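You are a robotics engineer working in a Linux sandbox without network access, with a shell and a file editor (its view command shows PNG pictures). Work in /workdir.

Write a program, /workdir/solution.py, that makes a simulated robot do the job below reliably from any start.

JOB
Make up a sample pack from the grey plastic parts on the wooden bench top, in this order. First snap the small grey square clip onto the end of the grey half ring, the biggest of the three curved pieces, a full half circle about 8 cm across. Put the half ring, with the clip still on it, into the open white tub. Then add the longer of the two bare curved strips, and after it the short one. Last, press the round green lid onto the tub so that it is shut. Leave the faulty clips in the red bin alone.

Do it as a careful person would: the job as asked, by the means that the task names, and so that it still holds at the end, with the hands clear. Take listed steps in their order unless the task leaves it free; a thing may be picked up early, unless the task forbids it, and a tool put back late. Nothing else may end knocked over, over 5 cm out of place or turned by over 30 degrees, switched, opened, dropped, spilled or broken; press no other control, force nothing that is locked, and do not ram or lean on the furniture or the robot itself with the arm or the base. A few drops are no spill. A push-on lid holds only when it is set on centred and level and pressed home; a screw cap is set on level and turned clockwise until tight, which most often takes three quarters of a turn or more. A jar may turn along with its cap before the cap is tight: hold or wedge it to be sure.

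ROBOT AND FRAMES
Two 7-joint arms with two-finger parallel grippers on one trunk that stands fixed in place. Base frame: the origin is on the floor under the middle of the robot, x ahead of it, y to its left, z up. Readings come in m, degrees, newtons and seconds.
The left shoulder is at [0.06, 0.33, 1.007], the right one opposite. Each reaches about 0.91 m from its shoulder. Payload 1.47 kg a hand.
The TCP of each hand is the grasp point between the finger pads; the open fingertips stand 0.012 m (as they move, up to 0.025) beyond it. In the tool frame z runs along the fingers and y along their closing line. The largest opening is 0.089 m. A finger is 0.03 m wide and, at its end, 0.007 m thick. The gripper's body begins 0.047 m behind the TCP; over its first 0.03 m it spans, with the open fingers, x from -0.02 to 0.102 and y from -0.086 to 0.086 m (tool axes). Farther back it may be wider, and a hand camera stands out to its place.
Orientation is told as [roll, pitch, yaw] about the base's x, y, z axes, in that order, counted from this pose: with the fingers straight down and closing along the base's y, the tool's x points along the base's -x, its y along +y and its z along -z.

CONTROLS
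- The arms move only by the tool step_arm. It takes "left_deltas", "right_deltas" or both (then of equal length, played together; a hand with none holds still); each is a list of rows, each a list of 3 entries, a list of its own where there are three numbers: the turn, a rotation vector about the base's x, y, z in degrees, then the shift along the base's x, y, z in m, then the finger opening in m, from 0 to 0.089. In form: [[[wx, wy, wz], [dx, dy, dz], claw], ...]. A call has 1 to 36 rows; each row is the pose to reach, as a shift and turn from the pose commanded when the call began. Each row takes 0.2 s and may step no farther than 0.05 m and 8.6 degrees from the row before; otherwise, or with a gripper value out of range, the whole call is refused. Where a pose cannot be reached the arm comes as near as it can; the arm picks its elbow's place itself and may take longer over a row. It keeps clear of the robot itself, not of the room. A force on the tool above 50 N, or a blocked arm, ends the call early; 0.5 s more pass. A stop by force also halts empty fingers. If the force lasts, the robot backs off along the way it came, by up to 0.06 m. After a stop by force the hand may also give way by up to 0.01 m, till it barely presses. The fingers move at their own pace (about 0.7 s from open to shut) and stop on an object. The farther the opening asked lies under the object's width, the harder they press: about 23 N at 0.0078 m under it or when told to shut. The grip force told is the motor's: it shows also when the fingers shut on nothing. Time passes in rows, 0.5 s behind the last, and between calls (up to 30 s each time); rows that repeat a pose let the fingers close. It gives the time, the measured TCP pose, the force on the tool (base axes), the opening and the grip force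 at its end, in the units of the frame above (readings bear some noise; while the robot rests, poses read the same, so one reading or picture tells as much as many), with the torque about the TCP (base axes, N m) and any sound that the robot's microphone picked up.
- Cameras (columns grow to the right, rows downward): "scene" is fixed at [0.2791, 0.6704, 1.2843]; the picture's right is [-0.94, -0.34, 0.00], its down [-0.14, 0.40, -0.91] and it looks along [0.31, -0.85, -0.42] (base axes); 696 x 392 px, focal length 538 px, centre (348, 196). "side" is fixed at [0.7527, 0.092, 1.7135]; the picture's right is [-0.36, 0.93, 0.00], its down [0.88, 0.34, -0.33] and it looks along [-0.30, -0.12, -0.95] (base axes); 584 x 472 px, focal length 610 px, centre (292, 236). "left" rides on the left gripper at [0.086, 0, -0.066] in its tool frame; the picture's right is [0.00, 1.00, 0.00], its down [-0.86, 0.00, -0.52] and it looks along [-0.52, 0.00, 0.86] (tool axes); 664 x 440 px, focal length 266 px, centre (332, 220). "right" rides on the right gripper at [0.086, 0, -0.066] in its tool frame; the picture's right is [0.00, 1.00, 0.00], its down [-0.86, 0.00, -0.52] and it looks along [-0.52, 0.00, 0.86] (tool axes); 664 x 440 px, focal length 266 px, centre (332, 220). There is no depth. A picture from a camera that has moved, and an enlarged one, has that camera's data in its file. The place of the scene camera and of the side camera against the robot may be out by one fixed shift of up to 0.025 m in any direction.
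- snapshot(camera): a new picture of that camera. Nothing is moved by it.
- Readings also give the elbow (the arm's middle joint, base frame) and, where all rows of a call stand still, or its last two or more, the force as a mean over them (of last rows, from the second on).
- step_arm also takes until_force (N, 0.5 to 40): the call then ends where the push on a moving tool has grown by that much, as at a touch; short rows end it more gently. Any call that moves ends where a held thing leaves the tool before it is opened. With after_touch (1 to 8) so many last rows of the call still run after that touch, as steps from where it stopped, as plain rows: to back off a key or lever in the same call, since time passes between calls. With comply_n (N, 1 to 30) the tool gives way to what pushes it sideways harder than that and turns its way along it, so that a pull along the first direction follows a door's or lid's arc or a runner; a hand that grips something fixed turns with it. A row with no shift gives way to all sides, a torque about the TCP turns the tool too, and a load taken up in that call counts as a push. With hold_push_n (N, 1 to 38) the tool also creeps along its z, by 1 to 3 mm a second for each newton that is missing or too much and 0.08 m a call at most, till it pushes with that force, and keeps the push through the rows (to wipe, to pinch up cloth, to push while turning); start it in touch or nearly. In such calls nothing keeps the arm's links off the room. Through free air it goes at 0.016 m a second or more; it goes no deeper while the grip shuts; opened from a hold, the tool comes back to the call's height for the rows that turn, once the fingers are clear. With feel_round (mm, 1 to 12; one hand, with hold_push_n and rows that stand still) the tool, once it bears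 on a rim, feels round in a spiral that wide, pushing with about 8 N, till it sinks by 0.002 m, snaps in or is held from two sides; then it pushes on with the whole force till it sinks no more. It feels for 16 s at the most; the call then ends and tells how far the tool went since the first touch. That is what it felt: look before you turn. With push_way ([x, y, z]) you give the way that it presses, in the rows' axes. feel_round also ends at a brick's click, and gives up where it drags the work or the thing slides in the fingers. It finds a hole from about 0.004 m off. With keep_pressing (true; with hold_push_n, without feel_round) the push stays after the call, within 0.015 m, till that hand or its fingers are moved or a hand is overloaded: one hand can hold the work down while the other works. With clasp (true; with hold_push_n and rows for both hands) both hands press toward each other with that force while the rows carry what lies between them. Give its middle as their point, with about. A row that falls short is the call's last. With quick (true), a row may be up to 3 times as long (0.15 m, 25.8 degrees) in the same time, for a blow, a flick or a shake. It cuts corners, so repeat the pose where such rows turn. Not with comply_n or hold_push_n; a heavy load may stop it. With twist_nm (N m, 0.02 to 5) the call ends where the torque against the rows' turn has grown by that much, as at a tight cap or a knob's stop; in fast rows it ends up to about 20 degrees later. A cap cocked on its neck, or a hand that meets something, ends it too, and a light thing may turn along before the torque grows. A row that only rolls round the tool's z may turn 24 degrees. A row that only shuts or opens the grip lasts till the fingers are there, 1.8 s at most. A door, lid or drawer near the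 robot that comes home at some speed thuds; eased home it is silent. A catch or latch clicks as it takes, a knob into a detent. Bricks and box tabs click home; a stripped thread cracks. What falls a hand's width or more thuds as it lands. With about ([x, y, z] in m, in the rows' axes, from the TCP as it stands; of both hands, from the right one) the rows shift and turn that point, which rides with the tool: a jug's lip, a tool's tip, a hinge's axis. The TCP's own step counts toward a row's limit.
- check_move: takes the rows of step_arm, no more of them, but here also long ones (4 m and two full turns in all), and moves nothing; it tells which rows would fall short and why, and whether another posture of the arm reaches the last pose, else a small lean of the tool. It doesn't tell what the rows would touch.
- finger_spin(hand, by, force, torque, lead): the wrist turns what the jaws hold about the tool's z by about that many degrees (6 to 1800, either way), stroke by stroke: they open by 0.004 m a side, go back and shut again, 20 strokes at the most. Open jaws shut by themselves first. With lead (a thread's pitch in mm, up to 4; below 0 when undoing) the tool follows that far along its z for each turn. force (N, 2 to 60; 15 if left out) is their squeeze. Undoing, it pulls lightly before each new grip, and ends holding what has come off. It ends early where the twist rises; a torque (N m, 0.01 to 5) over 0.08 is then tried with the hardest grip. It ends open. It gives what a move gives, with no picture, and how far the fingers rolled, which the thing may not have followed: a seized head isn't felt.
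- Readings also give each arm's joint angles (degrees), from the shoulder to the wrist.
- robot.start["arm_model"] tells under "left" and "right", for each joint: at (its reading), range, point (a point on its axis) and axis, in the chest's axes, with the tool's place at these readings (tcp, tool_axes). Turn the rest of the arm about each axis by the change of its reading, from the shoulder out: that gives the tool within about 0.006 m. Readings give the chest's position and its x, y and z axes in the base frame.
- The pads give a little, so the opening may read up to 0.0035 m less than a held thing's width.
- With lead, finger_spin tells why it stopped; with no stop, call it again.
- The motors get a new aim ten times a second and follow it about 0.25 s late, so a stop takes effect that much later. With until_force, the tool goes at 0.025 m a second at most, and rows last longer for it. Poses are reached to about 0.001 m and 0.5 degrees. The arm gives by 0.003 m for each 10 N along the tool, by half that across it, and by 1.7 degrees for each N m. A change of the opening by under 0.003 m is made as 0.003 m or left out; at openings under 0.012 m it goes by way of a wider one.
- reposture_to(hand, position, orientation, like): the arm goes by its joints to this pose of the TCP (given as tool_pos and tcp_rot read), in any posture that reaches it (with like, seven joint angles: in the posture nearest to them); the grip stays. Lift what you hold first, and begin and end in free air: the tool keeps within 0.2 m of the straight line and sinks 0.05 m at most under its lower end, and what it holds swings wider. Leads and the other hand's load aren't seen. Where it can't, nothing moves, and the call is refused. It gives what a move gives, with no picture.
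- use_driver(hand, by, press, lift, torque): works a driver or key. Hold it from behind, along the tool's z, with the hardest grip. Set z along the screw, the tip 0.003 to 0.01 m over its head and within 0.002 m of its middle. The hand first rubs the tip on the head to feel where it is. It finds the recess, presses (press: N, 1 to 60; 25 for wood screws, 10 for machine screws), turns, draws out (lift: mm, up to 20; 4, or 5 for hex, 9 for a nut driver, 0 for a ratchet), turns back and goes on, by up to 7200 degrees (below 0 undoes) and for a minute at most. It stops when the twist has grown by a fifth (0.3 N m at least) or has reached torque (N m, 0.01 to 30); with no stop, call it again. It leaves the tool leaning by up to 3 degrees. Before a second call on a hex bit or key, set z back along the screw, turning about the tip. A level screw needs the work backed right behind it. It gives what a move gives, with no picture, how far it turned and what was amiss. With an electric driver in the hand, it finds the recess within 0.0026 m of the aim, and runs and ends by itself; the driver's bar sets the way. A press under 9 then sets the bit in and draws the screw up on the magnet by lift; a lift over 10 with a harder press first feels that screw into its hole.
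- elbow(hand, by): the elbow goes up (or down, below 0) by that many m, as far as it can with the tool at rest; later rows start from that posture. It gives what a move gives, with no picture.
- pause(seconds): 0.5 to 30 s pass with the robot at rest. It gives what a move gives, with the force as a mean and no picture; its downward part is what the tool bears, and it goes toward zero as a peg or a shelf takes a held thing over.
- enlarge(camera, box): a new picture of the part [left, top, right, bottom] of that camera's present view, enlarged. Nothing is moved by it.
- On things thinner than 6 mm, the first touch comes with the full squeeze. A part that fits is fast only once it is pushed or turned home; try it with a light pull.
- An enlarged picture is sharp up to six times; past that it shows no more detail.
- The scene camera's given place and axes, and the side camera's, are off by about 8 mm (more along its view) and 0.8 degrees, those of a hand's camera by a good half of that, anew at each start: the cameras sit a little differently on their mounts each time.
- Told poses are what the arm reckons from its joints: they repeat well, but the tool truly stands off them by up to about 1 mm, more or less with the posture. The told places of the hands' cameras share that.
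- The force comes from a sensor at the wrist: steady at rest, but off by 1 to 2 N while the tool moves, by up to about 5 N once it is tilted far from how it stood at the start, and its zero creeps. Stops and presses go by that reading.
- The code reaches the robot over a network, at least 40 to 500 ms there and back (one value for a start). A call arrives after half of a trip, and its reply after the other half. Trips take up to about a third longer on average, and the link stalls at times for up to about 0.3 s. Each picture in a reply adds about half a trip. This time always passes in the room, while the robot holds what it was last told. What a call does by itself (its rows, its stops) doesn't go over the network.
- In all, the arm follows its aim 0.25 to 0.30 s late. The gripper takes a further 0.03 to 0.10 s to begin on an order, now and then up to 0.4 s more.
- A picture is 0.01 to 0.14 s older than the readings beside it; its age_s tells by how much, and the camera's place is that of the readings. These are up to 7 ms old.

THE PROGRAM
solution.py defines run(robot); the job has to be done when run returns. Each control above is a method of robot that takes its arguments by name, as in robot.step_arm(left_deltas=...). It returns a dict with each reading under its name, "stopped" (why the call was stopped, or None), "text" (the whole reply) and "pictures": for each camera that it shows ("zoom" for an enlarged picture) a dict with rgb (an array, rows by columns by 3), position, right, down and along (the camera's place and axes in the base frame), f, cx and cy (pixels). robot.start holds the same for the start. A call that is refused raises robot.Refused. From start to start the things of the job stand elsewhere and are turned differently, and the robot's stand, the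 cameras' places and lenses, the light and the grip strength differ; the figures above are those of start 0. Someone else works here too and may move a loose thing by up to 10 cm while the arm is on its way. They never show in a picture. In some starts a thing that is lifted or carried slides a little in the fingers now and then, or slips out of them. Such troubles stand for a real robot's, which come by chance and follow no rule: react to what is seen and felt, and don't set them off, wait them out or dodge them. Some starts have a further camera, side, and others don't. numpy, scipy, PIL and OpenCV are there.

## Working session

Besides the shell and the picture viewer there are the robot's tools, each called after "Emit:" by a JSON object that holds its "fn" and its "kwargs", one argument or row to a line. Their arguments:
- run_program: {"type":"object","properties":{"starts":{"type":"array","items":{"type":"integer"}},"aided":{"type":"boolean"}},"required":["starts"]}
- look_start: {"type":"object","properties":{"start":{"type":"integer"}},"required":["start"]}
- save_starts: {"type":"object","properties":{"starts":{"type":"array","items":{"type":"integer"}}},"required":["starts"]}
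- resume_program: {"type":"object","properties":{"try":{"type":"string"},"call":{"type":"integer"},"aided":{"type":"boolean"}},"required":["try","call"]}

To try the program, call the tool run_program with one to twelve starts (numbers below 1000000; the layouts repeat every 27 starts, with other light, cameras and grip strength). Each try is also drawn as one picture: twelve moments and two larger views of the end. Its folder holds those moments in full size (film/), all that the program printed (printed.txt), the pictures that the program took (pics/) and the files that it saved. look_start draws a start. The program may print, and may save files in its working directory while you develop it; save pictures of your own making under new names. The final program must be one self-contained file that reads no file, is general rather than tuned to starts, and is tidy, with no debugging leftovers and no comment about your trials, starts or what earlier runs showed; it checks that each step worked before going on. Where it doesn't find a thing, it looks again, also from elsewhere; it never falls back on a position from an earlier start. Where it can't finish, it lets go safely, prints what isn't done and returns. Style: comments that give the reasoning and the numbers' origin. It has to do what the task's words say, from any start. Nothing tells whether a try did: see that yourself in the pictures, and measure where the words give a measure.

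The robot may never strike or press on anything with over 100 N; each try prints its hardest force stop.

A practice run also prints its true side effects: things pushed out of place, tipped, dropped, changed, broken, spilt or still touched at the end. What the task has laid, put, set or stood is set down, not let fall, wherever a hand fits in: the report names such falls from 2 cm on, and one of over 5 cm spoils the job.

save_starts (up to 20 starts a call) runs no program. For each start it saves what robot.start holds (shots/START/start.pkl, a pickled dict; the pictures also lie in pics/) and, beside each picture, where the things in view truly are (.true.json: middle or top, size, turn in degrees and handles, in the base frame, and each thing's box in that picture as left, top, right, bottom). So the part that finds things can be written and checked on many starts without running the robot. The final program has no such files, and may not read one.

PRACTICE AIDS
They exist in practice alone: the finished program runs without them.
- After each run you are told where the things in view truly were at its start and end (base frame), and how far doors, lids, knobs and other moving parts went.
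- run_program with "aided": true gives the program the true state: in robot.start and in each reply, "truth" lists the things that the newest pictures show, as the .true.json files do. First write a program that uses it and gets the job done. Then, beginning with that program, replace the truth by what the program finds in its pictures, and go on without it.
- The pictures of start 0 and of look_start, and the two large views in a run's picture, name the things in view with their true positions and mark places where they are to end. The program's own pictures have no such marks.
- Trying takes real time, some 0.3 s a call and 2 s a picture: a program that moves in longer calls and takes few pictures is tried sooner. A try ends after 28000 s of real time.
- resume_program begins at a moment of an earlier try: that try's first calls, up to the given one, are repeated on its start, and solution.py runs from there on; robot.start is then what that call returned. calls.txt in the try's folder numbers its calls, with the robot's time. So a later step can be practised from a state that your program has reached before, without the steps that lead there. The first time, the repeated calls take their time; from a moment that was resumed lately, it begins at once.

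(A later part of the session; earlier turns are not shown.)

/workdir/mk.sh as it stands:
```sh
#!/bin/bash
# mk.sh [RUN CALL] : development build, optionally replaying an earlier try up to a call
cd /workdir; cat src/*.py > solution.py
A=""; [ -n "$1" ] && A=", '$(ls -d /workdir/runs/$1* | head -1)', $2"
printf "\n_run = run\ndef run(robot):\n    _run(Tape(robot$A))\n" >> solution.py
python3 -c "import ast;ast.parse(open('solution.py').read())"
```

```bash
cd /workdir && sed -n 301,500p src/80_job.py; cat src/85_run.py src/90_dev.py
```

```text
        self.loose.remove(part)

    # ------------------------------------------------------------ the lid

    def clasp_plan(self, tub, lid=None):
        """The best two-handed hold to bring the lid onto a tub: its margin, and each hand's pose and side."""
        lid = self.bench.middle(LID) if lid is None else lid
        room, options = self.bench.room(*self.bench.place), []
        for axis in range(70, 141, 10):
            sides = []
            for hand in HANDS:
                out = SIDE[hand] * level(axis)
                low = clasp(lid, out, 1.0).shifted(0.012 * out)(hand_points(0.0))
                low = low[low[:, 2] < self.z + TUB.HIGH + 0.005, :2]
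                past_tub = np.linalg.norm(low - tub[:2], axis=1).min() - TUB.top - 0.004
                sides.append(best((min(past_tub, self.rate(hand, pose.shifted(0.012 * out), 0.0, room),
                                       *[self.rig.arm[hand].ease(pose.shifted(d + EZ * (TUB.HIGH + 0.015)))
                                         for d in (0.0, tub - lid)]), pose, out)
                                  for pose in (clasp(lid, out, flip) for flip in (1.0, -1.0))))
            options.append((min(side[0] for side in sides) - 1e-4 * abs(axis - 100),
                            {hand: side[1:] for hand, side in zip(HANDS, sides)}))
        return best(options)

    def look_together(self, *blockers):
        """Both hands' views, each with the other hand and these things marked as in the way."""
        views = [self.rig.look(hand) for hand in HANDS]
        for view, other in zip(views, views[::-1]):
            view.blockers = hand_hulls(other.tool, other.opening, 0.008) + list(blockers)
        return views

    def locate(self, thing, views):
        """Looks for a thing round where it was; tells how far it has moved."""
        was = self.bench.middle(thing)
        found = self.bench.find([thing], views, (was - 0.15, was + 0.15))
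        if not found:
            raise Trouble(f"the {thing.name} is no longer where it was")
        self.bench.place.update(found)
        return (self.bench.middle(thing) - was) * (1, 1, 0)

    def reach_round_lid(self):
        """Ends with the two hands down on the bench, 12 mm to either side of the lid."""
        rig = self.rig
        for _ in range(4):
            margin, plan = self.clasp_plan(self.bench.middle(TUB))
            log('clasp', margin, [(ps(p), o) for p, o in plan.values()])  #DEV
            if margin < -0.003:
                lid, tub = self.bench.middle(LID), self.bench.middle(TUB)
                spots = self.bench.spots(LID.top + 0.015, LID)[::2]
                spots = spots[np.argsort(np.linalg.norm(spots - lid, axis=1) + np.linalg.norm(spots - tub, axis=1))]
                self.slide(LID, best((min(self.clasp_plan(tub, spot)[0], 0.012), spot) for spot in spots[:30])[1])
                continue
            rig.claw = dict.fromkeys(HANDS, 0.0)
            hover = {h: self.above(h, pose.shifted(0.012 * out)) for h, (pose, out) in plan.items()}
            # Each hand turns to its pose well outside, where its camera cannot swing into the other.
            for hand in sorted(HANDS, key=lambda h: -np.linalg.norm(rig.pose(h).p - hover[OTHER[h]].p))[::-1]:
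                self.fly(hand, hover[hand].shifted(0.12 * SIDE[hand] * EY))
            rig.move(hover)
            moved = self.locate(LID, self.look_together())
            if np.linalg.norm(moved) < 0.01:
                goals = {h: pose.shifted(0.012 * out + moved) for h, (pose, out) in plan.items()}
                rig.move({h: goal.shifted(EZ * 0.005) for h, goal in goals.items()}, until_force=5.0)
                rig.move(goals, step=0.002, until_force=3.0)
                if not all(rig.pose(h).near(goals[h], 0.004, 3.0) for h in HANDS):
                    raise Trouble("the hands did not get down beside the lid")
                return {h: out for h, (pose, out) in plan.items()}
        raise Trouble("the two hands cannot get at the lid")

    def carry_lid(self, d, step=0.01, hold=0):
        """Both hands press on the lid with 6 N, ample for its few grams, and shift it by d."""
        self.rig.move({h: self.rig.pose(h).shifted(d) for h in HANDS}, step=step, hold=hold, clasp=True, hold_push_n=6)

    def tips(self):
        return np.array([self.rig.pose(h)(TIP * EZ) for h in HANDS])

    def lid_in_hands(self):
        """Where the clasped lid is, and the two views with it marked as in the way."""
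        views, tips = self.look_together(), self.tips()
        pose = best_of(views, LID, Pose(tips.mean(0) - 0.002 * EZ), (8, 8, 4, 0, 0, 0), (1,) * 6)
        pose, share = fit(views, LID, pose, [3, 3, 2, 2, 2, 0.01])
        log('lid in hands', share, np.linalg.norm(tips[0] - tips[1]), ps(pose.shifted(-np.mean(tips, 0))))  #DEV
        if share < 0.4 or np.linalg.norm(tips[0] - tips[1]) < 2.0 * LID.top:
            raise Trouble("the lid is not between the hands")
        rim = circle(LID.top + 0.001, 24)
        for view in views:
            view.blockers.append(pose(np.concatenate([rim, rim + EZ * LID.HIGH])))
        return pose, views

    def lower_lid(self):
        """Carries the clasped lid over the tub and down onto it, if the tub still stands there."""
        self.carry_lid(EZ * (TUB.HIGH + 0.015))
        lid, _ = self.lid_in_hands()
        self.carry_lid((self.bench.middle(TUB) - lid.p) * (1, 1, 0))
        lid, views = self.lid_in_hands()
        # Only a part of its foot and rim shows under the lid: enough to correct its place by.
        tub, share = fit(views, TUB, self.bench.place[TUB], [3, 3, 0.1, 0.01, 0.01, 0.01])
        log('lid off', share, (tub.p - lid.p) * 1e3, (tub.p - self.bench.middle(TUB)) * 1e3)  #DEV
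        if share < 0.55:
            raise Trouble("the tub is no longer where it was")
        self.carry_lid(tub.p + EZ * (TUB.HIGH + 0.006) - lid.p, step=0.003)
        self.carry_lid(EZ * (COVERED.LOW + 0.001 - TUB.HIGH - 0.006), step=0.002)
        self.loose, self.bench.place = [COVERED], {COVERED: tub}

    def put_lid_on(self):
        sides = self.reach_round_lid()
        self.carry_lid(np.zeros(3), hold=12)
        start = self.tips().mean(0)
        try:
            self.lower_lid()
        except Trouble:
            if np.linalg.norm(np.subtract(*self.tips())) > 2.0 * LID.top:
                self.carry_lid((start - self.tips().mean(0)) * (1, 1, 0))
                self.carry_lid(start - self.tips().mean(0))
            raise
        finally:
            self.rig.move({h: self.rig.pose(h).shifted(0.015 * sides[h]) for h in HANDS}, step=0.005)
            self.rise(*HANDS)

    def press_lid(self):
        """Presses on the lid's middle with shut fingers, harder and harder, till it snaps."""
        rig, hand = self.rig, self.nearer(COVERED)
        rig.claw[hand] = 0.0

        def press():
            poses = [pinch(self.bench.middle(COVERED) + EZ * COVERED.HIGH, yaw) for yaw in range(0, 360, 15)]
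            return best((min(self.ease(hand, p), 0.02) - 2e-5 * np.linalg.norm(rotvec(p.R @ rig.pose(hand).R.T)), p)
                        for p in poses)[1]

        self.examine(hand, COVERED, press().shifted(EZ * 0.05))
        home = press()
        self.fly(hand, home.shifted(EZ * 0.012))
        rig.heard_snap()
        rig.go(hand, home.shifted(-EZ * 0.005), step=0.001, until_force=3.0)
        log('press', rig.pose(hand).p - home.p, rig.force(hand))  #DEV
        self.shut = self.press_home(hand, -EZ, (15, 25, 38), lambda: False)
        rig.shift(hand, EZ * 0.04, step=0.01)
        if not self.shut:
            raise Trouble("the lid did not snap shut")

    # ------------------------------------------------------------ the whole

    def take_stock(self):
        """Looks over the bench, and works out where anything is that has gone missing."""
        self.survey()
        debug_stock()  #DEV
        missing = [thing for thing in self.loose if thing not in self.bench.place]
        for part in (RING, LONG, SHORT):
            if part in missing and part in self.rig.lost and CLIP not in self.loose:
                if np.linalg.norm((self.rig.lost[part] - self.bench.middle(TUB))[:2]) < TUB.top + 0.02:
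                    self.loose.remove(part)  # it slipped out over the tub and is nowhere else
        if not self.shut and (COVERED in missing or LID in missing and SHORT not in self.loose):
            # The lid has slipped off the tub, or out of the hands and onto it.
            self.loose = [TUB, LID] if COVERED in missing else [COVERED]
            self.survey()

    def recover(self):
        """Ends with nothing held and the hands clear, whatever was going on."""
        if self.z is not None:
            self.let_go()
            for hand in HANDS:
                self.park(hand)

    def carry_on(self):
        """Looks over the bench and does, in their order, the steps that are left."""
        self.take_stock()
        if CLIP in self.loose:
            self.snap_clip()
        for part in (RING, LONG, SHORT):
            if part in self.loose:
                self.pack(part)
        if LID in self.loose:
            if not self.tub_stands_well():
                self.move_tub()
            self.put_lid_on()
        if not self.shut:
            self.press_lid()
        if self.home is not None:
            self.slide(COVERED, self.home)
            self.home = None

    def undone(self):
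        steps = [(CLIP in self.loose, "the clip is not on the half ring"),
                 *[(part in self.loose, f"the {part.name} is not in the tub") for part in (RING, LONG, SHORT)],
                 (not self.shut, "the lid is not pressed on"), (self.home is not None, "the tub is not back in its place")]
        return [text for left, text in steps if left]


def run(robot):
    def attempt(step):
        try:
            step()
        except (Trouble, robot.Refused) as trouble:
            print("Trouble:", trouble)
            log('TROUBLE', trouble)  #DEV
            return False
        return True

    # After any trouble the hands are emptied, and the job goes on from a fresh look at the bench.
    job = Job(robot)
    DBG['job'] = job  #DEV
    for _ in range(7):
        done = attempt(job.carry_on)
        for _ in range(3):
            if attempt(job.recover):
                break
        if done:
            break
    print("Not done: " + "; ".join(job.undone()) if job.undone() else "The sample pack is made up and shut.")


import pickle  #DEV
DBG = dict(n=0, v=0, views=[])


def log(*a):
    print('[%d]' % DBG['n'], *[np.round(x, 4) if isinstance(x, (np.ndarray, float)) else x for x in a], file=open('log.txt', 'a'))


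def debug_call(rig, control, arguments, reply):
    DBG['n'] += 1
    debug_truth(reply)
    if control in ('snapshot', 'enlarge', 'pause') and not reply['text'].count('heard'):
        return
    hs = [h for h in HANDS if h + '_deltas' in arguments or arguments.get('hand') == h] or HANDS
    extra = [l for l in reply['text'].split('\n') if not l.startswith(('left_', 'right_', 'chest', 't:', 'stopped')) and 'joints allow' not in l]
    n = rig.now
    opts = {k: (np.round(v, 3).tolist() if not isinstance(v, (str, bool)) else v) for k, v in arguments.items() if not k.endswith('deltas') and k not in ('like', 'hand', 'position', 'orientation')}
    print('   #%d t%.0f %s' % (DBG['n'], n['t'], control[:5]), opts or '', ' | '.join('%s %s %s F%s op%.4f/%.0f q%s' % (h[0], n[h + '_tool_pos'], n[h + '_tcp_rot'], n[h + '_wrist_force'], n[h + '_opening'], n[h + '_grasp_force'], [int(q) for q in n[h + '_joint angles']]) for h in hs), ('STOP ' + reply['stopped'][:110]) if reply.get('stopped') else '', extra or '', file=open('log.txt', 'a'))


DROPS = {}  # name: chance per call


def debug_drop(rig, control, arguments):
    if control != 'step_arm' or len(arguments) > 1 or not DROPS:
        return
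    job = DBG['job']
    rng = DBG.setdefault('rng', np.random.default_rng(int(abs(rig.robot.start['pictures']['left']['position'][0]) * 1e7)))
    for hand, (thing, grip) in list(rig.held.items()):
        name = thing.name + ('+' if thing is RING and CLIP not in job.loose else '')
        if hand + '_deltas' in arguments and (rig.pose(hand).p[2] > 0.9) and name in DROPS and rng.random() < DROPS[name] and not (name == 'half ring+' and len(rig.held) > 1) and rig.now['t'] - DBG.get('snap_t', -99) > 0:
            del DROPS[name]
            for o in (0.03, 0.0):
                r = rig.robot.step_arm(**{hand + '_deltas': [[[0, 0, 0], [0, 0, 0], o]] * 2}); DBG['n'] += 1
            rig.now.update(r)
            log('DROP', name, ps(rig.pose(hand)))
            rig.check_holds()


def debug_truth(reply):
    for t in (reply.get('truth') or []):
        DBG.setdefault('truth', {})[t['name']] = t


def debug_stock():
    for k in ('half ring', 'grey clip', 'long curved strip', 'short curved strip', 'packing tub', 'tub lid'):
        t = DBG.get('truth', {}).get(k)
        if t: log('truth', k, t['centre'], t['yaw'], t['tilt'], t['foot_top_z'])


def debug_view(view):
    view.n = DBG['n']
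    d = dict(view.__dict__)
    for k, v in list(d.items()):
        if isinstance(v, Pose):
            d[k] = ('pose', v.p, v.R)
    d['rgb'] = cv2.imencode('.png', view.rgb)[1]
    pickle.dump(d, open('view_%03d.pkl' % DBG['n'], 'wb'))


def debug_resume(robot, start):
    st = pickle.load(open('/workdir/shots/%d/start.pkl' % start, 'rb'))
    class Rb:
        start = st
        def __getattr__(s, k): return getattr(robot, k)
    rig = Rig(Rb()); rig.still = False; rig.rest()
    return rig


def debug_map(name, image):
    DBG[name] = image


def ps(P):
    return '%s %s' % ((P.p * 1e3).round(1).tolist(), rotvec(P.R).round(1).tolist())


def _pack(reply):
    r = dict(reply)
    r['pictures'] = {k: dict(p, rgb=cv2.imencode('.png', np.asarray(p['rgb']))[1]) for k, p in reply.get('pictures', {}).items()}
    return r


def _unpack(r):
    r = dict(r)
    r['pictures'] = {k: dict(p, rgb=cv2.imdecode(p['rgb'], 1)) for k, p in r['pictures'].items()}
    return r


class Tape:
    """records replies; replays those of an earlier try for the first n calls"""
    class Out(BaseException): pass

    def __init__(self, robot, folder=None, n=0):
        self.robot, self.old = robot, []
        self.Refused = robot.Refused if robot else type('Refused', (Exception,), {})
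        if folder:
            with open(folder + '/tape.pkl', 'rb') as f:
                try:
                    while len(self.old) <= n: self.old.append(pickle.load(f))
                except EOFError: pass
        self.out = open('tape.pkl', 'wb')
        self.start = _unpack(self.old.pop(0)[1]) if folder else robot.start
        pickle.dump(('start', _pack(self.start)), self.out)

    def __getattr__(self, control):
        def call(**k):
            if self.old:
                c, r = self.old.pop(0)
                assert c == control, (c, control, DBG['n'])
                r = r if isinstance(r, str) else _unpack(r)
            elif self.robot is None: raise Tape.Out()
            else:
                try: r = getattr(self.robot, control)(**k)
                except self.Refused as e: r = str(e)
            pickle.dump((control, r if isinstance(r, str) else _pack(r)), self.out); self.out.flush()
            if isinstance(r, str):
                DBG['n'] += 1; log('REFUSED', control, r); raise self.Refused(r)
            return r
        return call
```

```bash
cd /workdir && ./mk.sh && tail -5 solution.py && cat sm.sh lg.sh ed.py && sed -n 1,80p off.py
```

```text
        return call

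_run = run
def run(robot):
    _run(Tape(robot))
#!/bin/bash
# sm.sh RUN : short notes
for d in /workdir/runs/$1*; do echo "== ${d##*/} $(tail -1 $d/calls.txt)"; grep -E 'TROUBLE|REFUSED|bring_near|slide|lid off|tail' $d/log.txt | cut -c1-110 | sed 's/  */ /g' | tr '\n' ';'; echo; echo -n "  at:"; grep -o '  at \[[^]]*\]' $d/log.txt | awk '{gsub(/[][]/," "); printf " %s",$2}'; echo -n "  heard:"; grep -o "^   #[0-9]* \|heard[^']*" $d/log.txt | grep -B1 heard | grep -v '^--' | tr -d '\n' | sed 's/  */ /g;s/heard://g'; echo; grep -v 'Trouble:\|made up and shut' $d/printed.txt; done
#!/bin/bash
# lg.sh RUN [all]  : the notes of a try
for d in /workdir/runs/$1*; do echo "== $d"; if [ -n "$2" ]; then cat $d/log.txt; else grep -v '^   #' $d/log.txt | grep -v '\] find' ; grep -h -o "^   #[0-9]* \|heard[^']*" $d/log.txt | grep -B1 heard | tr '\n' ' '; echo; fi; cat $d/printed.txt; done
def sub(f,a,b):
    import glob
    f=glob.glob('/workdir/src/%s*'%f)[0]
    s=open(f).read(); assert s.count(a)==1,(f,a,s.count(a)); open(f,'w').write(s.replace(a,b))
import glob,pickle,sys,time
src=''.join(open(f).read() for f in sorted(glob.glob('/workdir/src/*.py')))
exec(compile(src,'all','exec'))
open('/tmp/all.py','w').write(src)
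from mont import mont
def lv(f):
    d=pickle.load(open(f,'rb')); v=View.__new__(View)
    for k,x in d.items():
        if isinstance(x,tuple) and x and x[0]=='pose': x=Pose(x[1],x[2])
        setattr(v,k,x)
    v.rgb=cv2.imdecode(v.rgb,1); return v
def lvs(d): return [lv(f) for f in sorted(glob.glob(d+'/view_*.pkl'))]
np.set_printoptions(suppress=True,linewidth=200)
def g8(a,lo,hi): return np.clip((a-lo)/(hi-lo)*255,0,255).astype(np.uint8)
def gm(v,g=0.6): return np.ascontiguousarray((255*(v.rgb[:,:,::-1]/255.)**g).astype(np.uint8))
def draw(v,items,k=1,im=None):
    im=cv2.resize(gm(v),None,fx=k,fy=k,interpolation=cv2.INTER_CUBIC) if im is None else im
    for part,pose,until in items:
        for p in v.project(pose(seen_edges(v,part,pose,until)[0])):
            if abs(p).max()<5000: cv2.circle(im,tuple(np.int32(((p+0.5)*k-0.5)*16)),int(12*k),(0,0,255),-1,cv2.LINE_AA,4)
    return im
```

Emit:
{"fn": "run_program", "kwargs": {
  "starts": [132,133,134,137,145,146,153,154,155,156,157,158]
}}

```text
start 132: the program ran to its end; ended at 432 s after 217 calls; force stops 0; side effects: none; picture: runs/027_start132/film.png
truly, at the start (base frame, m): half ring middle [0.662, 0.195, 0.824], turned -103.0 degrees; packing tub middle [0.874, -0.26, 0.858], turned -129.0 degrees; long curved strip middle [0.647, 0.265, 0.824], turned -168.0 degrees; short curved strip middle [0.556, 0.071, 0.824], turned -154.0 degrees; tub lid middle [0.54, -0.17, 0.824], turned 180.0 degrees; gauge block middle [0.548, -0.32, 0.83], turned -90.0 degrees
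truly, at the end (base frame, m): half ring middle [0.866, -0.261, 0.829], turned -26.0 degrees; packing tub middle [0.872, -0.26, 0.858], turned -127.0 degrees; long curved strip middle [0.875, -0.26, 0.828], turned 148.0 degrees; short curved strip middle [0.884, -0.268, 0.83], turned -96.0 degrees; rubber stamp middle [0.518, 0.39, 0.859], turned -85.0 degrees; gauge block middle [0.548, -0.32, 0.83], turned -90.0 degrees; red peak marker middle [0.601, -0.452, 0.839], slid to 0.0 (shut 0.0, open 0.025); pull tester fork middle [0.598, -0.47, 0.839], slid to -0.0 (shut 0.0, open 0.025)
truly, parts that move: red peak marker slides from 0 (shut) to 25 (open) mm: 0 at the start, 0 to 0 on the way, 0 at the end; pull tester fork slides from 0 (shut) to 25 (open) mm: -0 at the start, -0 to -0 on the way, -0 at the end; bottom left parts cabinet drawer slides from 0 (shut) to 125 (open) mm: 0 at the start, 0 to 0 on the way, 0 at the end; bottom second parts cabinet drawer slides from 0 (shut) to 125 (open) mm: 0 at the start, 0 to 0 on the way, 0 at the end; bottom third parts cabinet drawer slides from 0 (shut) to 125 (open) mm: 0 at the start, 0 to 0 on the way, 0 at the end; desk lamp switch slides from 0 (shut) to 2 (open) mm: -0 at the start, -0 to -0 on the way, -0 at the end; bottom right parts cabinet drawer slides from 0 (shut) to 125 (open) mm: 0 at the start, 0 to 0 on the way, 0 at the end; desk fan speed dial turns from 0 (shut) to 120 (open) degrees: 0 at the start, 0 to 0 on the way, 0 at the end
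The sample pack is made up and shut.

start 133: the program ran to its end; ended at 385 s after 214 calls; force stops 0; side effects: none; picture: runs/027_start133/film.png
truly, at the start (base frame, m): half ring middle [0.662, 0.145, 0.824], turned -103.0 degrees; packing tub middle [0.693, -0.368, 0.858], turned 133.0 degrees; long curved strip middle [0.647, 0.215, 0.824], turned -168.0 degrees; short curved strip middle [0.556, 0.021, 0.824], turned -154.0 degrees; tub lid middle [0.54, -0.22, 0.824], turned 180.0 degrees
truly, at the end (base frame, m): half ring middle [0.684, -0.368, 0.829], turned -33.0 degrees; packing tub middle [0.692, -0.366, 0.858], turned 134.0 degrees; long curved strip middle [0.694, -0.367, 0.828], turned 121.0 degrees; short curved strip middle [0.697, -0.373, 0.83], turned -97.0 degrees; rubber stamp middle [0.518, 0.34, 0.859], turned -85.0 degrees; ink pad middle [0.548, 0.46, 0.828], turned -90.0 degrees; gauge block middle [0.548, -0.37, 0.83], turned -90.0 degrees; red peak marker middle [0.601, -0.502, 0.839], slid to 0.0 (shut 0.0, open 0.025); pull tester fork middle [0.597, -0.52, 0.839], slid to -0.0 (shut 0.0, open 0.025); tub lid middle [0.692, -0.366, 0.894], turned 177.0 degrees; grey clip middle [0.709, -0.397, 0.832], turned -32.0 degrees
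truly, parts that move: left packing bench drawer slides from 0 (shut) to 365 (open) mm: 0 at the start, 0 to 0 on the way, 0 at the end; desk lamp switch slides from 0 (shut) to 2 (open) mm: -0 at the start, -0 to -0 on the way, -0 at the end; bottom left parts cabinet drawer slides from 0 (shut) to 125 (open) mm: 0 at the start, 0 to 0 on the way, 0 at the end; red peak marker slides from 0 (shut) to 25 (open) mm: 0 at the start, 0 to 0 on the way, 0 at the end; pull tester fork slides from 0 (shut) to 25 (open) mm: -0 at the start, -0 to -0 on the way, -0 at the end; bottom third parts cabinet drawer slides from 0 (shut) to 125 (open) mm: 0 at the start, 0 to 0 on the way, 0 at the end; bottom right parts cabinet drawer slides from 0 (shut) to 125 (open) mm: 0 at the start, 0 to 0 on the way, 0 at the end; bottom second parts cabinet drawer slides from 0 (shut) to 125 (open) mm: 0 at the start, 0 to 0 on the way, 0 at the end
The sample pack is made up and shut.

start 134: the program ran to its end; ended at 417 s after 210 calls; force stops 0; side effects: none; picture: runs/027_start134/film.png
truly, at the start (base frame, m): half ring middle [0.712, 0.145, 0.824], turned -103.0 degrees; packing tub middle [0.743, -0.195, 0.858], turned 38.0 degrees; long curved strip middle [0.697, 0.215, 0.824], turned -168.0 degrees; short curved strip middle [0.606, 0.021, 0.824], turned -154.0 degrees; rubber stamp middle [0.568, 0.34, 0.859], turned -85.0 degrees; tub lid middle [0.59, -0.22, 0.824], turned 180.0 degrees
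truly, at the end (base frame, m): half ring middle [0.736, -0.2, 0.83], turned 41.0 degrees; packing tub middle [0.741, -0.193, 0.858], turned 37.0 degrees; long curved strip middle [0.749, -0.204, 0.833], turned -72.0 degrees; short curved strip middle [0.75, -0.193, 0.826], turned -162.0 degrees; rubber stamp middle [0.568, 0.34, 0.859], turned -85.0 degrees; ink pad middle [0.598, 0.46, 0.828], turned -90.0 degrees; gauge block middle [0.598, -0.37, 0.83], turned -90.0 degrees; red peak marker middle [0.651, -0.502, 0.839], slid to 0.0 (shut 0.0, open 0.025); pull tester fork middle [0.647, -0.52, 0.839], slid to -0.0 (shut 0.0, open 0.025); tub lid middle [0.741, -0.193, 0.894], turned -180.0 degrees
truly, parts that move: desk lamp switch slides from 0 (shut) to 2 (open) mm: -0 at the start, -0 to -0 on the way, -0 at the end; red peak marker slides from 0 (shut) to 25 (open) mm: 0 at the start, 0 to 0 on the way, 0 at the end; pull tester fork slides from 0 (shut) to 25 (open) mm: -0 at the start, -0 to -0 on the way, -0 at the end; bottom third parts cabinet drawer slides from 0 (shut) to 125 (open) mm: 0 at the start, 0 to 0 on the way, 0 at the end; bottom second parts cabinet drawer slides from 0 (shut) to 125 (open) mm: 0 at the start, 0 to 0 on the way, 0 at the end; bottom left parts cabinet drawer slides from 0 (shut) to 125 (open) mm: 0 at the start, 0 to 0 on the way, 0 at the end; third left parts cabinet drawer slides from 0 (shut) to 125 (open) mm: 0 at the start, 0 to 0 on the way, 0 at the end
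The sample pack is made up and shut.

start 137: the program ran to its end; ended at 454 s after 205 calls; force stops 0; side effects: none; picture: runs/027_start137/film.png
truly, at the start (base frame, m): half ring middle [0.712, 0.145, 0.824], turned -103.0 degrees; packing tub middle [0.922, -0.203, 0.858], turned -137.0 degrees; long curved strip middle [0.697, 0.215, 0.824], turned -168.0 degrees; short curved strip middle [0.606, 0.021, 0.824], turned -154.0 degrees; tub lid middle [0.59, -0.22, 0.824], turned 180.0 degrees
truly, at the end (base frame, m): half ring middle [0.917, -0.203, 0.829], turned -21.0 degrees; packing tub middle [0.921, -0.204, 0.858], turned -138.0 degrees; short curved strip middle [0.925, -0.205, 0.828], turned 136.0 degrees; rubber stamp middle [0.568, 0.34, 0.859], turned -85.0 degrees; ink pad middle [0.598, 0.46, 0.828], turned -90.0 degrees; gauge block middle [0.598, -0.37, 0.83], turned -90.0 degrees; red peak marker middle [0.651, -0.502, 0.839], slid to 0.0 (shut 0.0, open 0.025); pull tester fork middle [0.647, -0.52, 0.839], slid to -0.0 (shut 0.0, open 0.025)
truly, parts that move: left packing bench drawer slides from 0 (shut) to 365 (open) mm: 0 at the start, 0 to 0 on the way, 0 at the end; desk lamp switch slides from 0 (shut) to 2 (open) mm: -0 at the start, -0 to -0 on the way, -0 at the end; pull tester fork slides from 0 (shut) to 25 (open) mm: -0 at the start, -0 to -0 on the way, -0 at the end; red peak marker slides from 0 (shut) to 25 (open) mm: 0 at the start, 0 to 0 on the way, 0 at the end; bottom third parts cabinet drawer slides from 0 (shut) to 125 (open) mm: 0 at the start, 0 to 0 on the way, 0 at the end; bottom second parts cabinet drawer slides from 0 (shut) to 125 (open) mm: 0 at the start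, 0 to 0 on the way, 0 at the end; bottom left parts cabinet drawer slides from 0 (shut) to 125 (open) mm: 0 at the start, 0 to 0 on the way, 0 at the end; bottom right parts cabinet drawer slides from 0 (shut) to 125 (open) mm: 0 at the start, 0 to 0 on the way, 0 at the end
The sample pack is made up and shut.

start 145: the program ran to its end; ended at 519 s after 250 calls; force stops 0; side effects: none; picture: runs/027_start145/film.png
truly, at the start (base frame, m): half ring middle [0.712, 0.095, 0.824], turned -103.0 degrees; packing tub middle [0.602, -0.118, 0.858], turned 158.0 degrees; long curved strip middle [0.697, 0.165, 0.824], turned -168.0 degrees; short curved strip middle [0.606, -0.029, 0.824], turned -154.0 degrees; rubber stamp middle [0.568, 0.29, 0.859], turned -85.0 degrees; tub lid middle [0.59, -0.27, 0.824], turned 180.0 degrees
truly, at the end (base frame, m): half ring middle [0.595, -0.121, 0.829], turned -4.0 degrees; packing tub middle [0.602, -0.115, 0.858], turned 160.0 degrees; long curved strip middle [0.611, -0.11, 0.839], turned -152.0 degrees; short curved strip middle [0.615, -0.117, 0.825], turned 84.0 degrees; ink pad middle [0.598, 0.41, 0.828], turned -90.0 degrees; gauge block middle [0.598, -0.42, 0.83], turned -90.0 degrees; rubber stamp middle [0.568, 0.29, 0.859], turned -85.0 degrees; red peak marker middle [0.651, -0.552, 0.839], slid to 0.0 (shut 0.0, open 0.025); pull tester fork middle [0.647, -0.57, 0.839], slid to -0.0 (shut 0.0, open 0.025); tub lid middle [0.602, -0.115, 0.894], turned -177.0 degrees; grey clip middle [0.631, -0.135, 0.832], turned -8.0 degrees
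truly, parts that move: left packing bench drawer slides from 0 (shut) to 365 (open) mm: 0 at the start, 0 to 0 on the way, 0 at the end; desk lamp switch slides from 0 (shut) to 2 (open) mm: -0 at the start, -0 to -0 on the way, -0 at the end; red peak marker slides from 0 (shut) to 25 (open) mm: 0 at the start, 0 to 0 on the way, 0 at the end; pull tester fork slides from 0 (shut) to 25 (open) mm: -0 at the start, -0 to -0 on the way, -0 at the end; bottom second parts cabinet drawer slides from 0 (shut) to 125 (open) mm: 0 at the start, 0 to 0 on the way, 0 at the end; bottom third parts cabinet drawer slides from 0 (shut) to 125 (open) mm: 0 at the start, 0 to 0 on the way, 0 at the end; bottom right parts cabinet drawer slides from 0 (shut) to 125 (open) mm: 0 at the start, 0 to 0 on the way, 0 at the end; third right parts cabinet drawer slides from 0 (shut) to 125 (open) mm: 0 at the start, 0 to 0 on the way, 0 at the end
The sample pack is made up and shut.

start 146: the program ran to its end; ended at 476 s after 225 calls; force stops 0; side effects: none; picture: runs/027_start146/film.png
truly, at the start (base frame, m): half ring middle [0.712, 0.095, 0.824], turned -103.0 degrees; packing tub middle [0.824, -0.232, 0.858], turned 111.0 degrees; long curved strip middle [0.697, 0.165, 0.824], turned -168.0 degrees; short curved strip middle [0.606, -0.029, 0.824], turned -154.0 degrees; rubber stamp middle [0.568, 0.29, 0.859], turned -85.0 degrees; tub lid middle [0.59, -0.27, 0.824], turned 180.0 degrees
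truly, at the end (base frame, m): half ring middle [0.737, -0.269, 0.829], turned -103.0 degrees; packing tub middle [0.736, -0.273, 0.858], turned 111.0 degrees; long curved strip middle [0.734, -0.281, 0.828], turned -179.0 degrees; short curved strip middle [0.744, -0.287, 0.826], turned 87.0 degrees; ink pad middle [0.598, 0.41, 0.828], turned -90.0 degrees; gauge block middle [0.598, -0.42, 0.83], turned -90.0 degrees; rubber stamp middle [0.568, 0.29, 0.859], turned -85.0 degrees; red peak marker middle [0.651, -0.552, 0.839], slid to 0.0 (shut 0.0, open 0.025); pull tester fork middle [0.647, -0.57, 0.839], slid to -0.0 (shut 0.0, open 0.025); tub lid middle [0.736, -0.273, 0.894], turned 179.0 degrees; grey clip middle [0.718, -0.302, 0.832], turned -107.0 degrees
truly, parts that move: desk lamp switch slides from 0 (shut) to 2 (open) mm: -0 at the start, -0 to -0 on the way, -0 at the end; red peak marker slides from 0 (shut) to 25 (open) mm: 0 at the start, 0 to 0 on the way, 0 at the end; pull tester fork slides from 0 (shut) to 25 (open) mm: -0 at the start, -0 to -0 on the way, -0 at the end; bottom third parts cabinet drawer slides from 0 (shut) to 125 (open) mm: 0 at the start, 0 to 0 on the way, 0 at the end; bottom right parts cabinet drawer slides from 0 (shut) to 125 (open) mm: 0 at the start, 0 to 0 on the way, 0 at the end; third third parts cabinet drawer slides from 0 (shut) to 125 (open) mm: 0 at the start, 0 to 0 on the way, 0 at the end; desk fan speed dial turns from 0 (shut) to 120 (open) degrees: 0 at the start, 0 to 0 on the way, 0 at the end; desk fan vanes turns from 0 (shut) to 180 (open) degrees: 0 at the start, 0 to 0 on the way, 0 at the end
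The sample pack is made up and shut.

start 153: the program ran to its end; ended at 423 s after 213 calls; force stops 0; side effects: none; picture: runs/027_start153/film.png
truly, at the start (base frame, m): half ring middle [0.662, 0.195, 0.824], turned -103.0 degrees; packing tub middle [0.684, -0.249, 0.858], turned -51.0 degrees; long curved strip middle [0.647, 0.265, 0.824], turned -168.0 degrees; short curved strip middle [0.556, 0.071, 0.824], turned -154.0 degrees; tub lid middle [0.54, -0.17, 0.824], turned -180.0 degrees; gauge block middle [0.548, -0.32, 0.83], turned -90.0 degrees; red peak marker middle [0.601, -0.451, 0.839], slid to 0.0 (shut 0.0, open 0.025); pull tester fork middle [0.598, -0.47, 0.839], slid to -0.0 (shut 0.0, open 0.025); rubber stamp middle [0.518, 0.39, 0.859], turned -85.0 degrees; grey clip middle [0.63, 0.003, 0.822], turned 180.0 degrees
truly, at the end (base frame, m): half ring middle [0.677, -0.25, 0.83], turned 8.0 degrees; packing tub middle [0.684, -0.248, 0.858], turned -46.0 degrees; long curved strip middle [0.687, -0.257, 0.832], turned -109.0 degrees; short curved strip middle [0.692, -0.254, 0.83], turned -100.0 degrees; rubber stamp middle [0.518, 0.39, 0.859], turned -85.0 degrees; ink pad middle [0.548, 0.51, 0.828], turned -90.0 degrees; gauge block middle [0.548, -0.32, 0.83], turned -90.0 degrees; red peak marker middle [0.601, -0.451, 0.839], slid to 0.0 (shut 0.0, open 0.025); pull tester fork middle [0.598, -0.47, 0.839], slid to -0.0 (shut 0.0, open 0.025); tub lid middle [0.684, -0.248, 0.894], turned -174.0 degrees; grey clip middle [0.707, -0.273, 0.832], turned 6.0 degrees
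truly, parts that move: red peak marker slides from 0 (shut) to 25 (open) mm: 0 at the start, 0 to 0 on the way, 0 at the end; pull tester fork slides from 0 (shut) to 25 (open) mm: -0 at the start, -0 to -0 on the way, -0 at the end; bottom left parts cabinet drawer slides from 0 (shut) to 125 (open) mm: 0 at the start, 0 to 0 on the way, 0 at the end; bottom second parts cabinet drawer slides from 0 (shut) to 125 (open) mm: 0 at the start, 0 to 0 on the way, 0 at the end; bottom third parts cabinet drawer slides from 0 (shut) to 125 (open) mm: 0 at the start, 0 to 0 on the way, 0 at the end; bottom right parts cabinet drawer slides from 0 (shut) to 125 (open) mm: 0 at the start, 0 to 0 on the way, 0 at the end; third third parts cabinet drawer slides from 0 (shut) to 125 (open) mm: 0 at the start, 0 to 0 on the way, 0 at the end
The sample pack is made up and shut.

start 154: the program ran to its end; ended at 451 s after 209 calls; force stops 0; side effects: none; picture: runs/027_start154/film.png
truly, at the start (base frame, m): half ring middle [0.662, 0.195, 0.824], turned -103.0 degrees; packing tub middle [0.784, -0.214, 0.858], turned -76.0 degrees; long curved strip middle [0.647, 0.265, 0.824], turned -168.0 degrees; short curved strip middle [0.556, 0.071, 0.824], turned -154.0 degrees; ink pad middle [0.548, 0.51, 0.828], turned -90.0 degrees; tub lid middle [0.54, -0.17, 0.824], turned 180.0 degrees; rubber stamp middle [0.518, 0.39, 0.859], turned -85.0 degrees; gauge block middle [0.548, -0.32, 0.83], turned -90.0 degrees; grey clip middle [0.63, 0.003, 0.822], turned 180.0 degrees
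truly, at the end (base frame, m): half ring middle [0.776, -0.215, 0.83], turned 10.0 degrees; packing tub middle [0.782, -0.213, 0.858], turned -68.0 degrees; long curved strip middle [0.786, -0.226, 0.833], turned -103.0 degrees; short curved strip middle [0.787, -0.21, 0.827], turned 34.0 degrees; rubber stamp middle [0.518, 0.39, 0.859], turned -85.0 degrees; ink pad middle [0.548, 0.51, 0.828], turned -90.0 degrees; gauge block middle [0.548, -0.32, 0.83], turned -90.0 degrees; red peak marker middle [0.601, -0.452, 0.839], slid to 0.0 (shut 0.0, open 0.025); pull tester fork middle [0.598, -0.47, 0.839], slid to -0.0 (shut 0.0, open 0.025); tub lid middle [0.782, -0.213, 0.894], turned -172.0 degrees
truly, parts that move: red peak marker slides from 0 (shut) to 25 (open) mm: 0 at the start, 0 to 0 on the way, 0 at the end; pull tester fork slides from 0 (shut) to 25 (open) mm: -0 at the start, -0 to -0 on the way, -0 at the end; bottom left parts cabinet drawer slides from 0 (shut) to 125 (open) mm: 0 at the start, 0 to 0 on the way, 0 at the end; bottom second parts cabinet drawer slides from 0 (shut) to 125 (open) mm: 0 at the start, 0 to 0 on the way, 0 at the end; bottom third parts cabinet drawer slides from 0 (shut) to 125 (open) mm: 0 at the start, 0 to 0 on the way, 0 at the end; bottom right parts cabinet drawer slides from 0 (shut) to 125 (open) mm: 0 at the start, 0 to 0 on the way, 0 at the end; third third parts cabinet drawer slides from 0 (shut) to 125 (open) mm: 0 at the start, 0 to 0 on the way, 0 at the end; desk fan speed dial turns from 0 (shut) to 120 (open) degrees: 0 at the start, 0 to 0 on the way, 0 at the end
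The sample pack is made up and shut.

start 155: the program ran to its end; ended at 415 s after 208 calls; force stops 0; side effects: none; picture: runs/027_start155/film.png
truly, at the start (base frame, m): half ring middle [0.662, 0.195, 0.824], turned -103.0 degrees; packing tub middle [0.874, -0.187, 0.858], turned -19.0 degrees; long curved strip middle [0.647, 0.265, 0.824], turned -168.0 degrees; short curved strip middle [0.556, 0.071, 0.824], turned -154.0 degrees; ink pad middle [0.548, 0.51, 0.828], turned -90.0 degrees; rubber stamp middle [0.518, 0.39, 0.859], turned -85.0 degrees; tub lid middle [0.54, -0.17, 0.824], turned 180.0 degrees; gauge block middle [0.548, -0.32, 0.83], turned -90.0 degrees
truly, at the end (base frame, m): half ring middle [0.865, -0.187, 0.829], turned -35.0 degrees; packing tub middle [0.873, -0.186, 0.858], turned -22.0 degrees; long curved strip middle [0.888, -0.182, 0.839], turned -136.0 degrees; short curved strip middle [0.883, -0.191, 0.83], turned -132.0 degrees; rubber stamp middle [0.518, 0.39, 0.859], turned -85.0 degrees; ink pad middle [0.548, 0.51, 0.828], turned -90.0 degrees; gauge block middle [0.548, -0.32, 0.83], turned -90.0 degrees; red peak marker middle [0.601, -0.452, 0.839], slid to 0.0 (shut 0.0, open 0.025); pull tester fork middle [0.598, -0.47, 0.839], slid to -0.0 (shut 0.0, open 0.025)
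truly, parts that move: red peak marker slides from 0 (shut) to 25 (open) mm: 0 at the start, 0 to 0 on the way, 0 at the end; pull tester fork slides from 0 (shut) to 25 (open) mm: -0 at the start, -0 to -0 on the way, -0 at the end; bottom left parts cabinet drawer slides from 0 (shut) to 125 (open) mm: 0 at the start, 0 to 0 on the way, 0 at the end; bottom second parts cabinet drawer slides from 0 (shut) to 125 (open) mm: 0 at the start, 0 to 0 on the way, 0 at the end; bottom third parts cabinet drawer slides from 0 (shut) to 125 (open) mm: 0 at the start, 0 to 0 on the way, 0 at the end; bottom right parts cabinet drawer slides from 0 (shut) to 125 (open) mm: 0 at the start, 0 to 0 on the way, 0 at the end; third third parts cabinet drawer slides from 0 (shut) to 125 (open) mm: 0 at the start, 0 to 0 on the way, 0 at the end; desk fan speed dial turns from 0 (shut) to 120 (open) degrees: 0 at the start, 0 to 0 on the way, 0 at the end
The sample pack is made up and shut.

start 156: the program ran to its end; ended at 398 s after 215 calls; force stops 0; side effects: none; picture: runs/027_start156/film.png
truly, at the start (base frame, m): half ring middle [0.662, 0.145, 0.824], turned -103.0 degrees; packing tub middle [0.673, -0.33, 0.858], turned -67.0 degrees; long curved strip middle [0.647, 0.215, 0.824], turned -168.0 degrees; short curved strip middle [0.556, 0.021, 0.824], turned -154.0 degrees; ink pad middle [0.548, 0.46, 0.828], turned -90.0 degrees; rubber stamp middle [0.518, 0.34, 0.859], turned -85.0 degrees; tub lid middle [0.54, -0.22, 0.824], turned 180.0 degrees; gauge block middle [0.548, -0.37, 0.83], turned -90.0 degrees
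truly, at the end (base frame, m): half ring middle [0.667, -0.325, 0.829], turned -47.0 degrees; packing tub middle [0.673, -0.327, 0.858], turned -74.0 degrees; long curved strip middle [0.671, -0.332, 0.828], turned -160.0 degrees; short curved strip middle [0.683, -0.334, 0.826], turned 109.0 degrees; rubber stamp middle [0.518, 0.34, 0.859], turned -85.0 degrees; ink pad middle [0.548, 0.46, 0.828], turned -90.0 degrees; gauge block middle [0.548, -0.37, 0.83], turned -90.0 degrees; red peak marker middle [0.601, -0.502, 0.839], slid to 0.0 (shut 0.0, open 0.025); pull tester fork middle [0.597, -0.52, 0.839], slid to -0.0 (shut 0.0, open 0.025); tub lid middle [0.673, -0.327, 0.894], turned 176.0 degrees; grey clip middle [0.684, -0.359, 0.832], turned -60.0 degrees
truly, parts that move: desk lamp switch slides from 0 (shut) to 2 (open) mm: -0 at the start, -0 to -0 on the way, -0 at the end; bottom left parts cabinet drawer slides from 0 (shut) to 125 (open) mm: 0 at the start, 0 to 0 on the way, 0 at the end; red peak marker slides from 0 (shut) to 25 (open) mm: 0 at the start, 0 to 0 on the way, 0 at the end; pull tester fork slides from 0 (shut) to 25 (open) mm: -0 at the start, -0 to -0 on the way, -0 at the end; bottom third parts cabinet drawer slides from 0 (shut) to 125 (open) mm: 0 at the start, 0 to 0 on the way, 0 at the end; bottom right parts cabinet drawer slides from 0 (shut) to 125 (open) mm: 0 at the start, 0 to 0 on the way, 0 at the end; bottom second parts cabinet drawer slides from 0 (shut) to 125 (open) mm: 0 at the start, 0 to 0 on the way, 0 at the end; third third parts cabinet drawer slides from 0 (shut) to 125 (open) mm: 0 at the start, 0 to 0 on the way, 0 at the end
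The sample pack is made up and shut.

start 157: the program ran to its end; ended at 377 s after 210 calls; force stops 0; side effects: none; picture: runs/027_start157/film.png
truly, at the start (base frame, m): half ring middle [0.662, 0.195, 0.824], turned -103.0 degrees; packing tub middle [0.69, -0.15, 0.858], turned 61.0 degrees; long curved strip middle [0.647, 0.265, 0.824], turned -168.0 degrees; short curved strip middle [0.556, 0.071, 0.824], turned -154.0 degrees; tub lid middle [0.54, -0.17, 0.824], turned 180.0 degrees; gauge block middle [0.548, -0.32, 0.83], turned -90.0 degrees
truly, at the end (base frame, m): half ring middle [0.656, -0.206, 0.829], turned -45.0 degrees; packing tub middle [0.665, -0.208, 0.858], turned 65.0 degrees; long curved strip middle [0.664, -0.207, 0.828], turned 126.0 degrees; rubber stamp middle [0.518, 0.39, 0.859], turned -85.0 degrees; ink pad middle [0.548, 0.51, 0.828], turned -90.0 degrees; gauge block middle [0.548, -0.32, 0.83], turned -90.0 degrees; red peak marker middle [0.601, -0.452, 0.839], slid to 0.0 (shut 0.0, open 0.025); pull tester fork middle [0.598, -0.47, 0.839], slid to -0.0 (shut 0.0, open 0.025); tub lid middle [0.665, -0.208, 0.894], turned -177.0 degrees; grey clip middle [0.674, -0.239, 0.832], turned -50.0 degrees
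truly, parts that move: red peak marker slides from 0 (shut) to 25 (open) mm: 0 at the start, 0 to 0 on the way, 0 at the end; pull tester fork slides from 0 (shut) to 25 (open) mm: -0 at the start, -0 to -0 on the way, -0 at the end; bottom left parts cabinet drawer slides from 0 (shut) to 125 (open) mm: 0 at the start, 0 to 0 on the way, 0 at the end; bottom third parts cabinet drawer slides from 0 (shut) to 125 (open) mm: 0 at the start, 0 to 0 on the way, 0 at the end; bottom second parts cabinet drawer slides from 0 (shut) to 125 (open) mm: 0 at the start, 0 to 0 on the way, 0 at the end; desk lamp switch slides from 0 (shut) to 2 (open) mm: -0 at the start, -0 to -0 on the way, -0 at the end; third second parts cabinet drawer slides from 0 (shut) to 125 (open) mm: 0 at the start, 0 to 0 on the way, 0 at the end
The sample pack is made up and shut.

start 158: the program ran to its end; ended at 434 s after 220 calls; force stops 0; side effects: none; picture: runs/027_start158/film.png
truly, at the start (base frame, m): half ring middle [0.662, 0.195, 0.824], turned -103.0 degrees; packing tub middle [0.727, -0.209, 0.858], turned -148.0 degrees; long curved strip middle [0.647, 0.265, 0.824], turned -168.0 degrees; short curved strip middle [0.556, 0.071, 0.824], turned -154.0 degrees; ink pad middle [0.548, 0.51, 0.828], turned -90.0 degrees; tub lid middle [0.54, -0.17, 0.824], turned 180.0 degrees; rubber stamp middle [0.518, 0.39, 0.859], turned -85.0 degrees; gauge block middle [0.548, -0.32, 0.83], turned -90.0 degrees
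truly, at the end (base frame, m): half ring middle [0.719, -0.207, 0.829], turned -46.0 degrees; packing tub middle [0.726, -0.208, 0.858], turned -148.0 degrees; long curved strip middle [0.724, -0.211, 0.828], turned 115.0 degrees; short curved strip middle [0.725, -0.216, 0.83], turned -153.0 degrees; rubber stamp middle [0.518, 0.39, 0.859], turned -85.0 degrees; ink pad middle [0.548, 0.51, 0.828], turned -90.0 degrees; gauge block middle [0.548, -0.32, 0.83], turned -90.0 degrees; red peak marker middle [0.601, -0.452, 0.839], slid to 0.0 (shut 0.0, open 0.025); pull tester fork middle [0.598, -0.47, 0.839], slid to -0.0 (shut 0.0, open 0.025); tub lid middle [0.726, -0.208, 0.894], turned -178.0 degrees; grey clip middle [0.736, -0.241, 0.832], turned -50.0 degrees
truly, parts that move: red peak marker slides from 0 (shut) to 25 (open) mm: 0 at the start, 0 to 0 on the way, 0 at the end; pull tester fork slides from 0 (shut) to 25 (open) mm: -0 at the start, -0 to -0 on the way, -0 at the end; bottom left parts cabinet drawer slides from 0 (shut) to 125 (open) mm: 0 at the start, 0 to 0 on the way, 0 at the end; bottom third parts cabinet drawer slides from 0 (shut) to 125 (open) mm: 0 at the start, 0 to 0 on the way, 0 at the end; bottom second parts cabinet drawer slides from 0 (shut) to 125 (open) mm: 0 at the start, 0 to 0 on the way, 0 at the end; desk lamp switch slides from 0 (shut) to 2 (open) mm: -0 at the start, -0 to -0 on the way, -0 at the end; third second parts cabinet drawer slides from 0 (shut) to 125 (open) mm: 0 at the start, 0 to 0 on the way, 0 at the end
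The sample pack is made up and shut.
```

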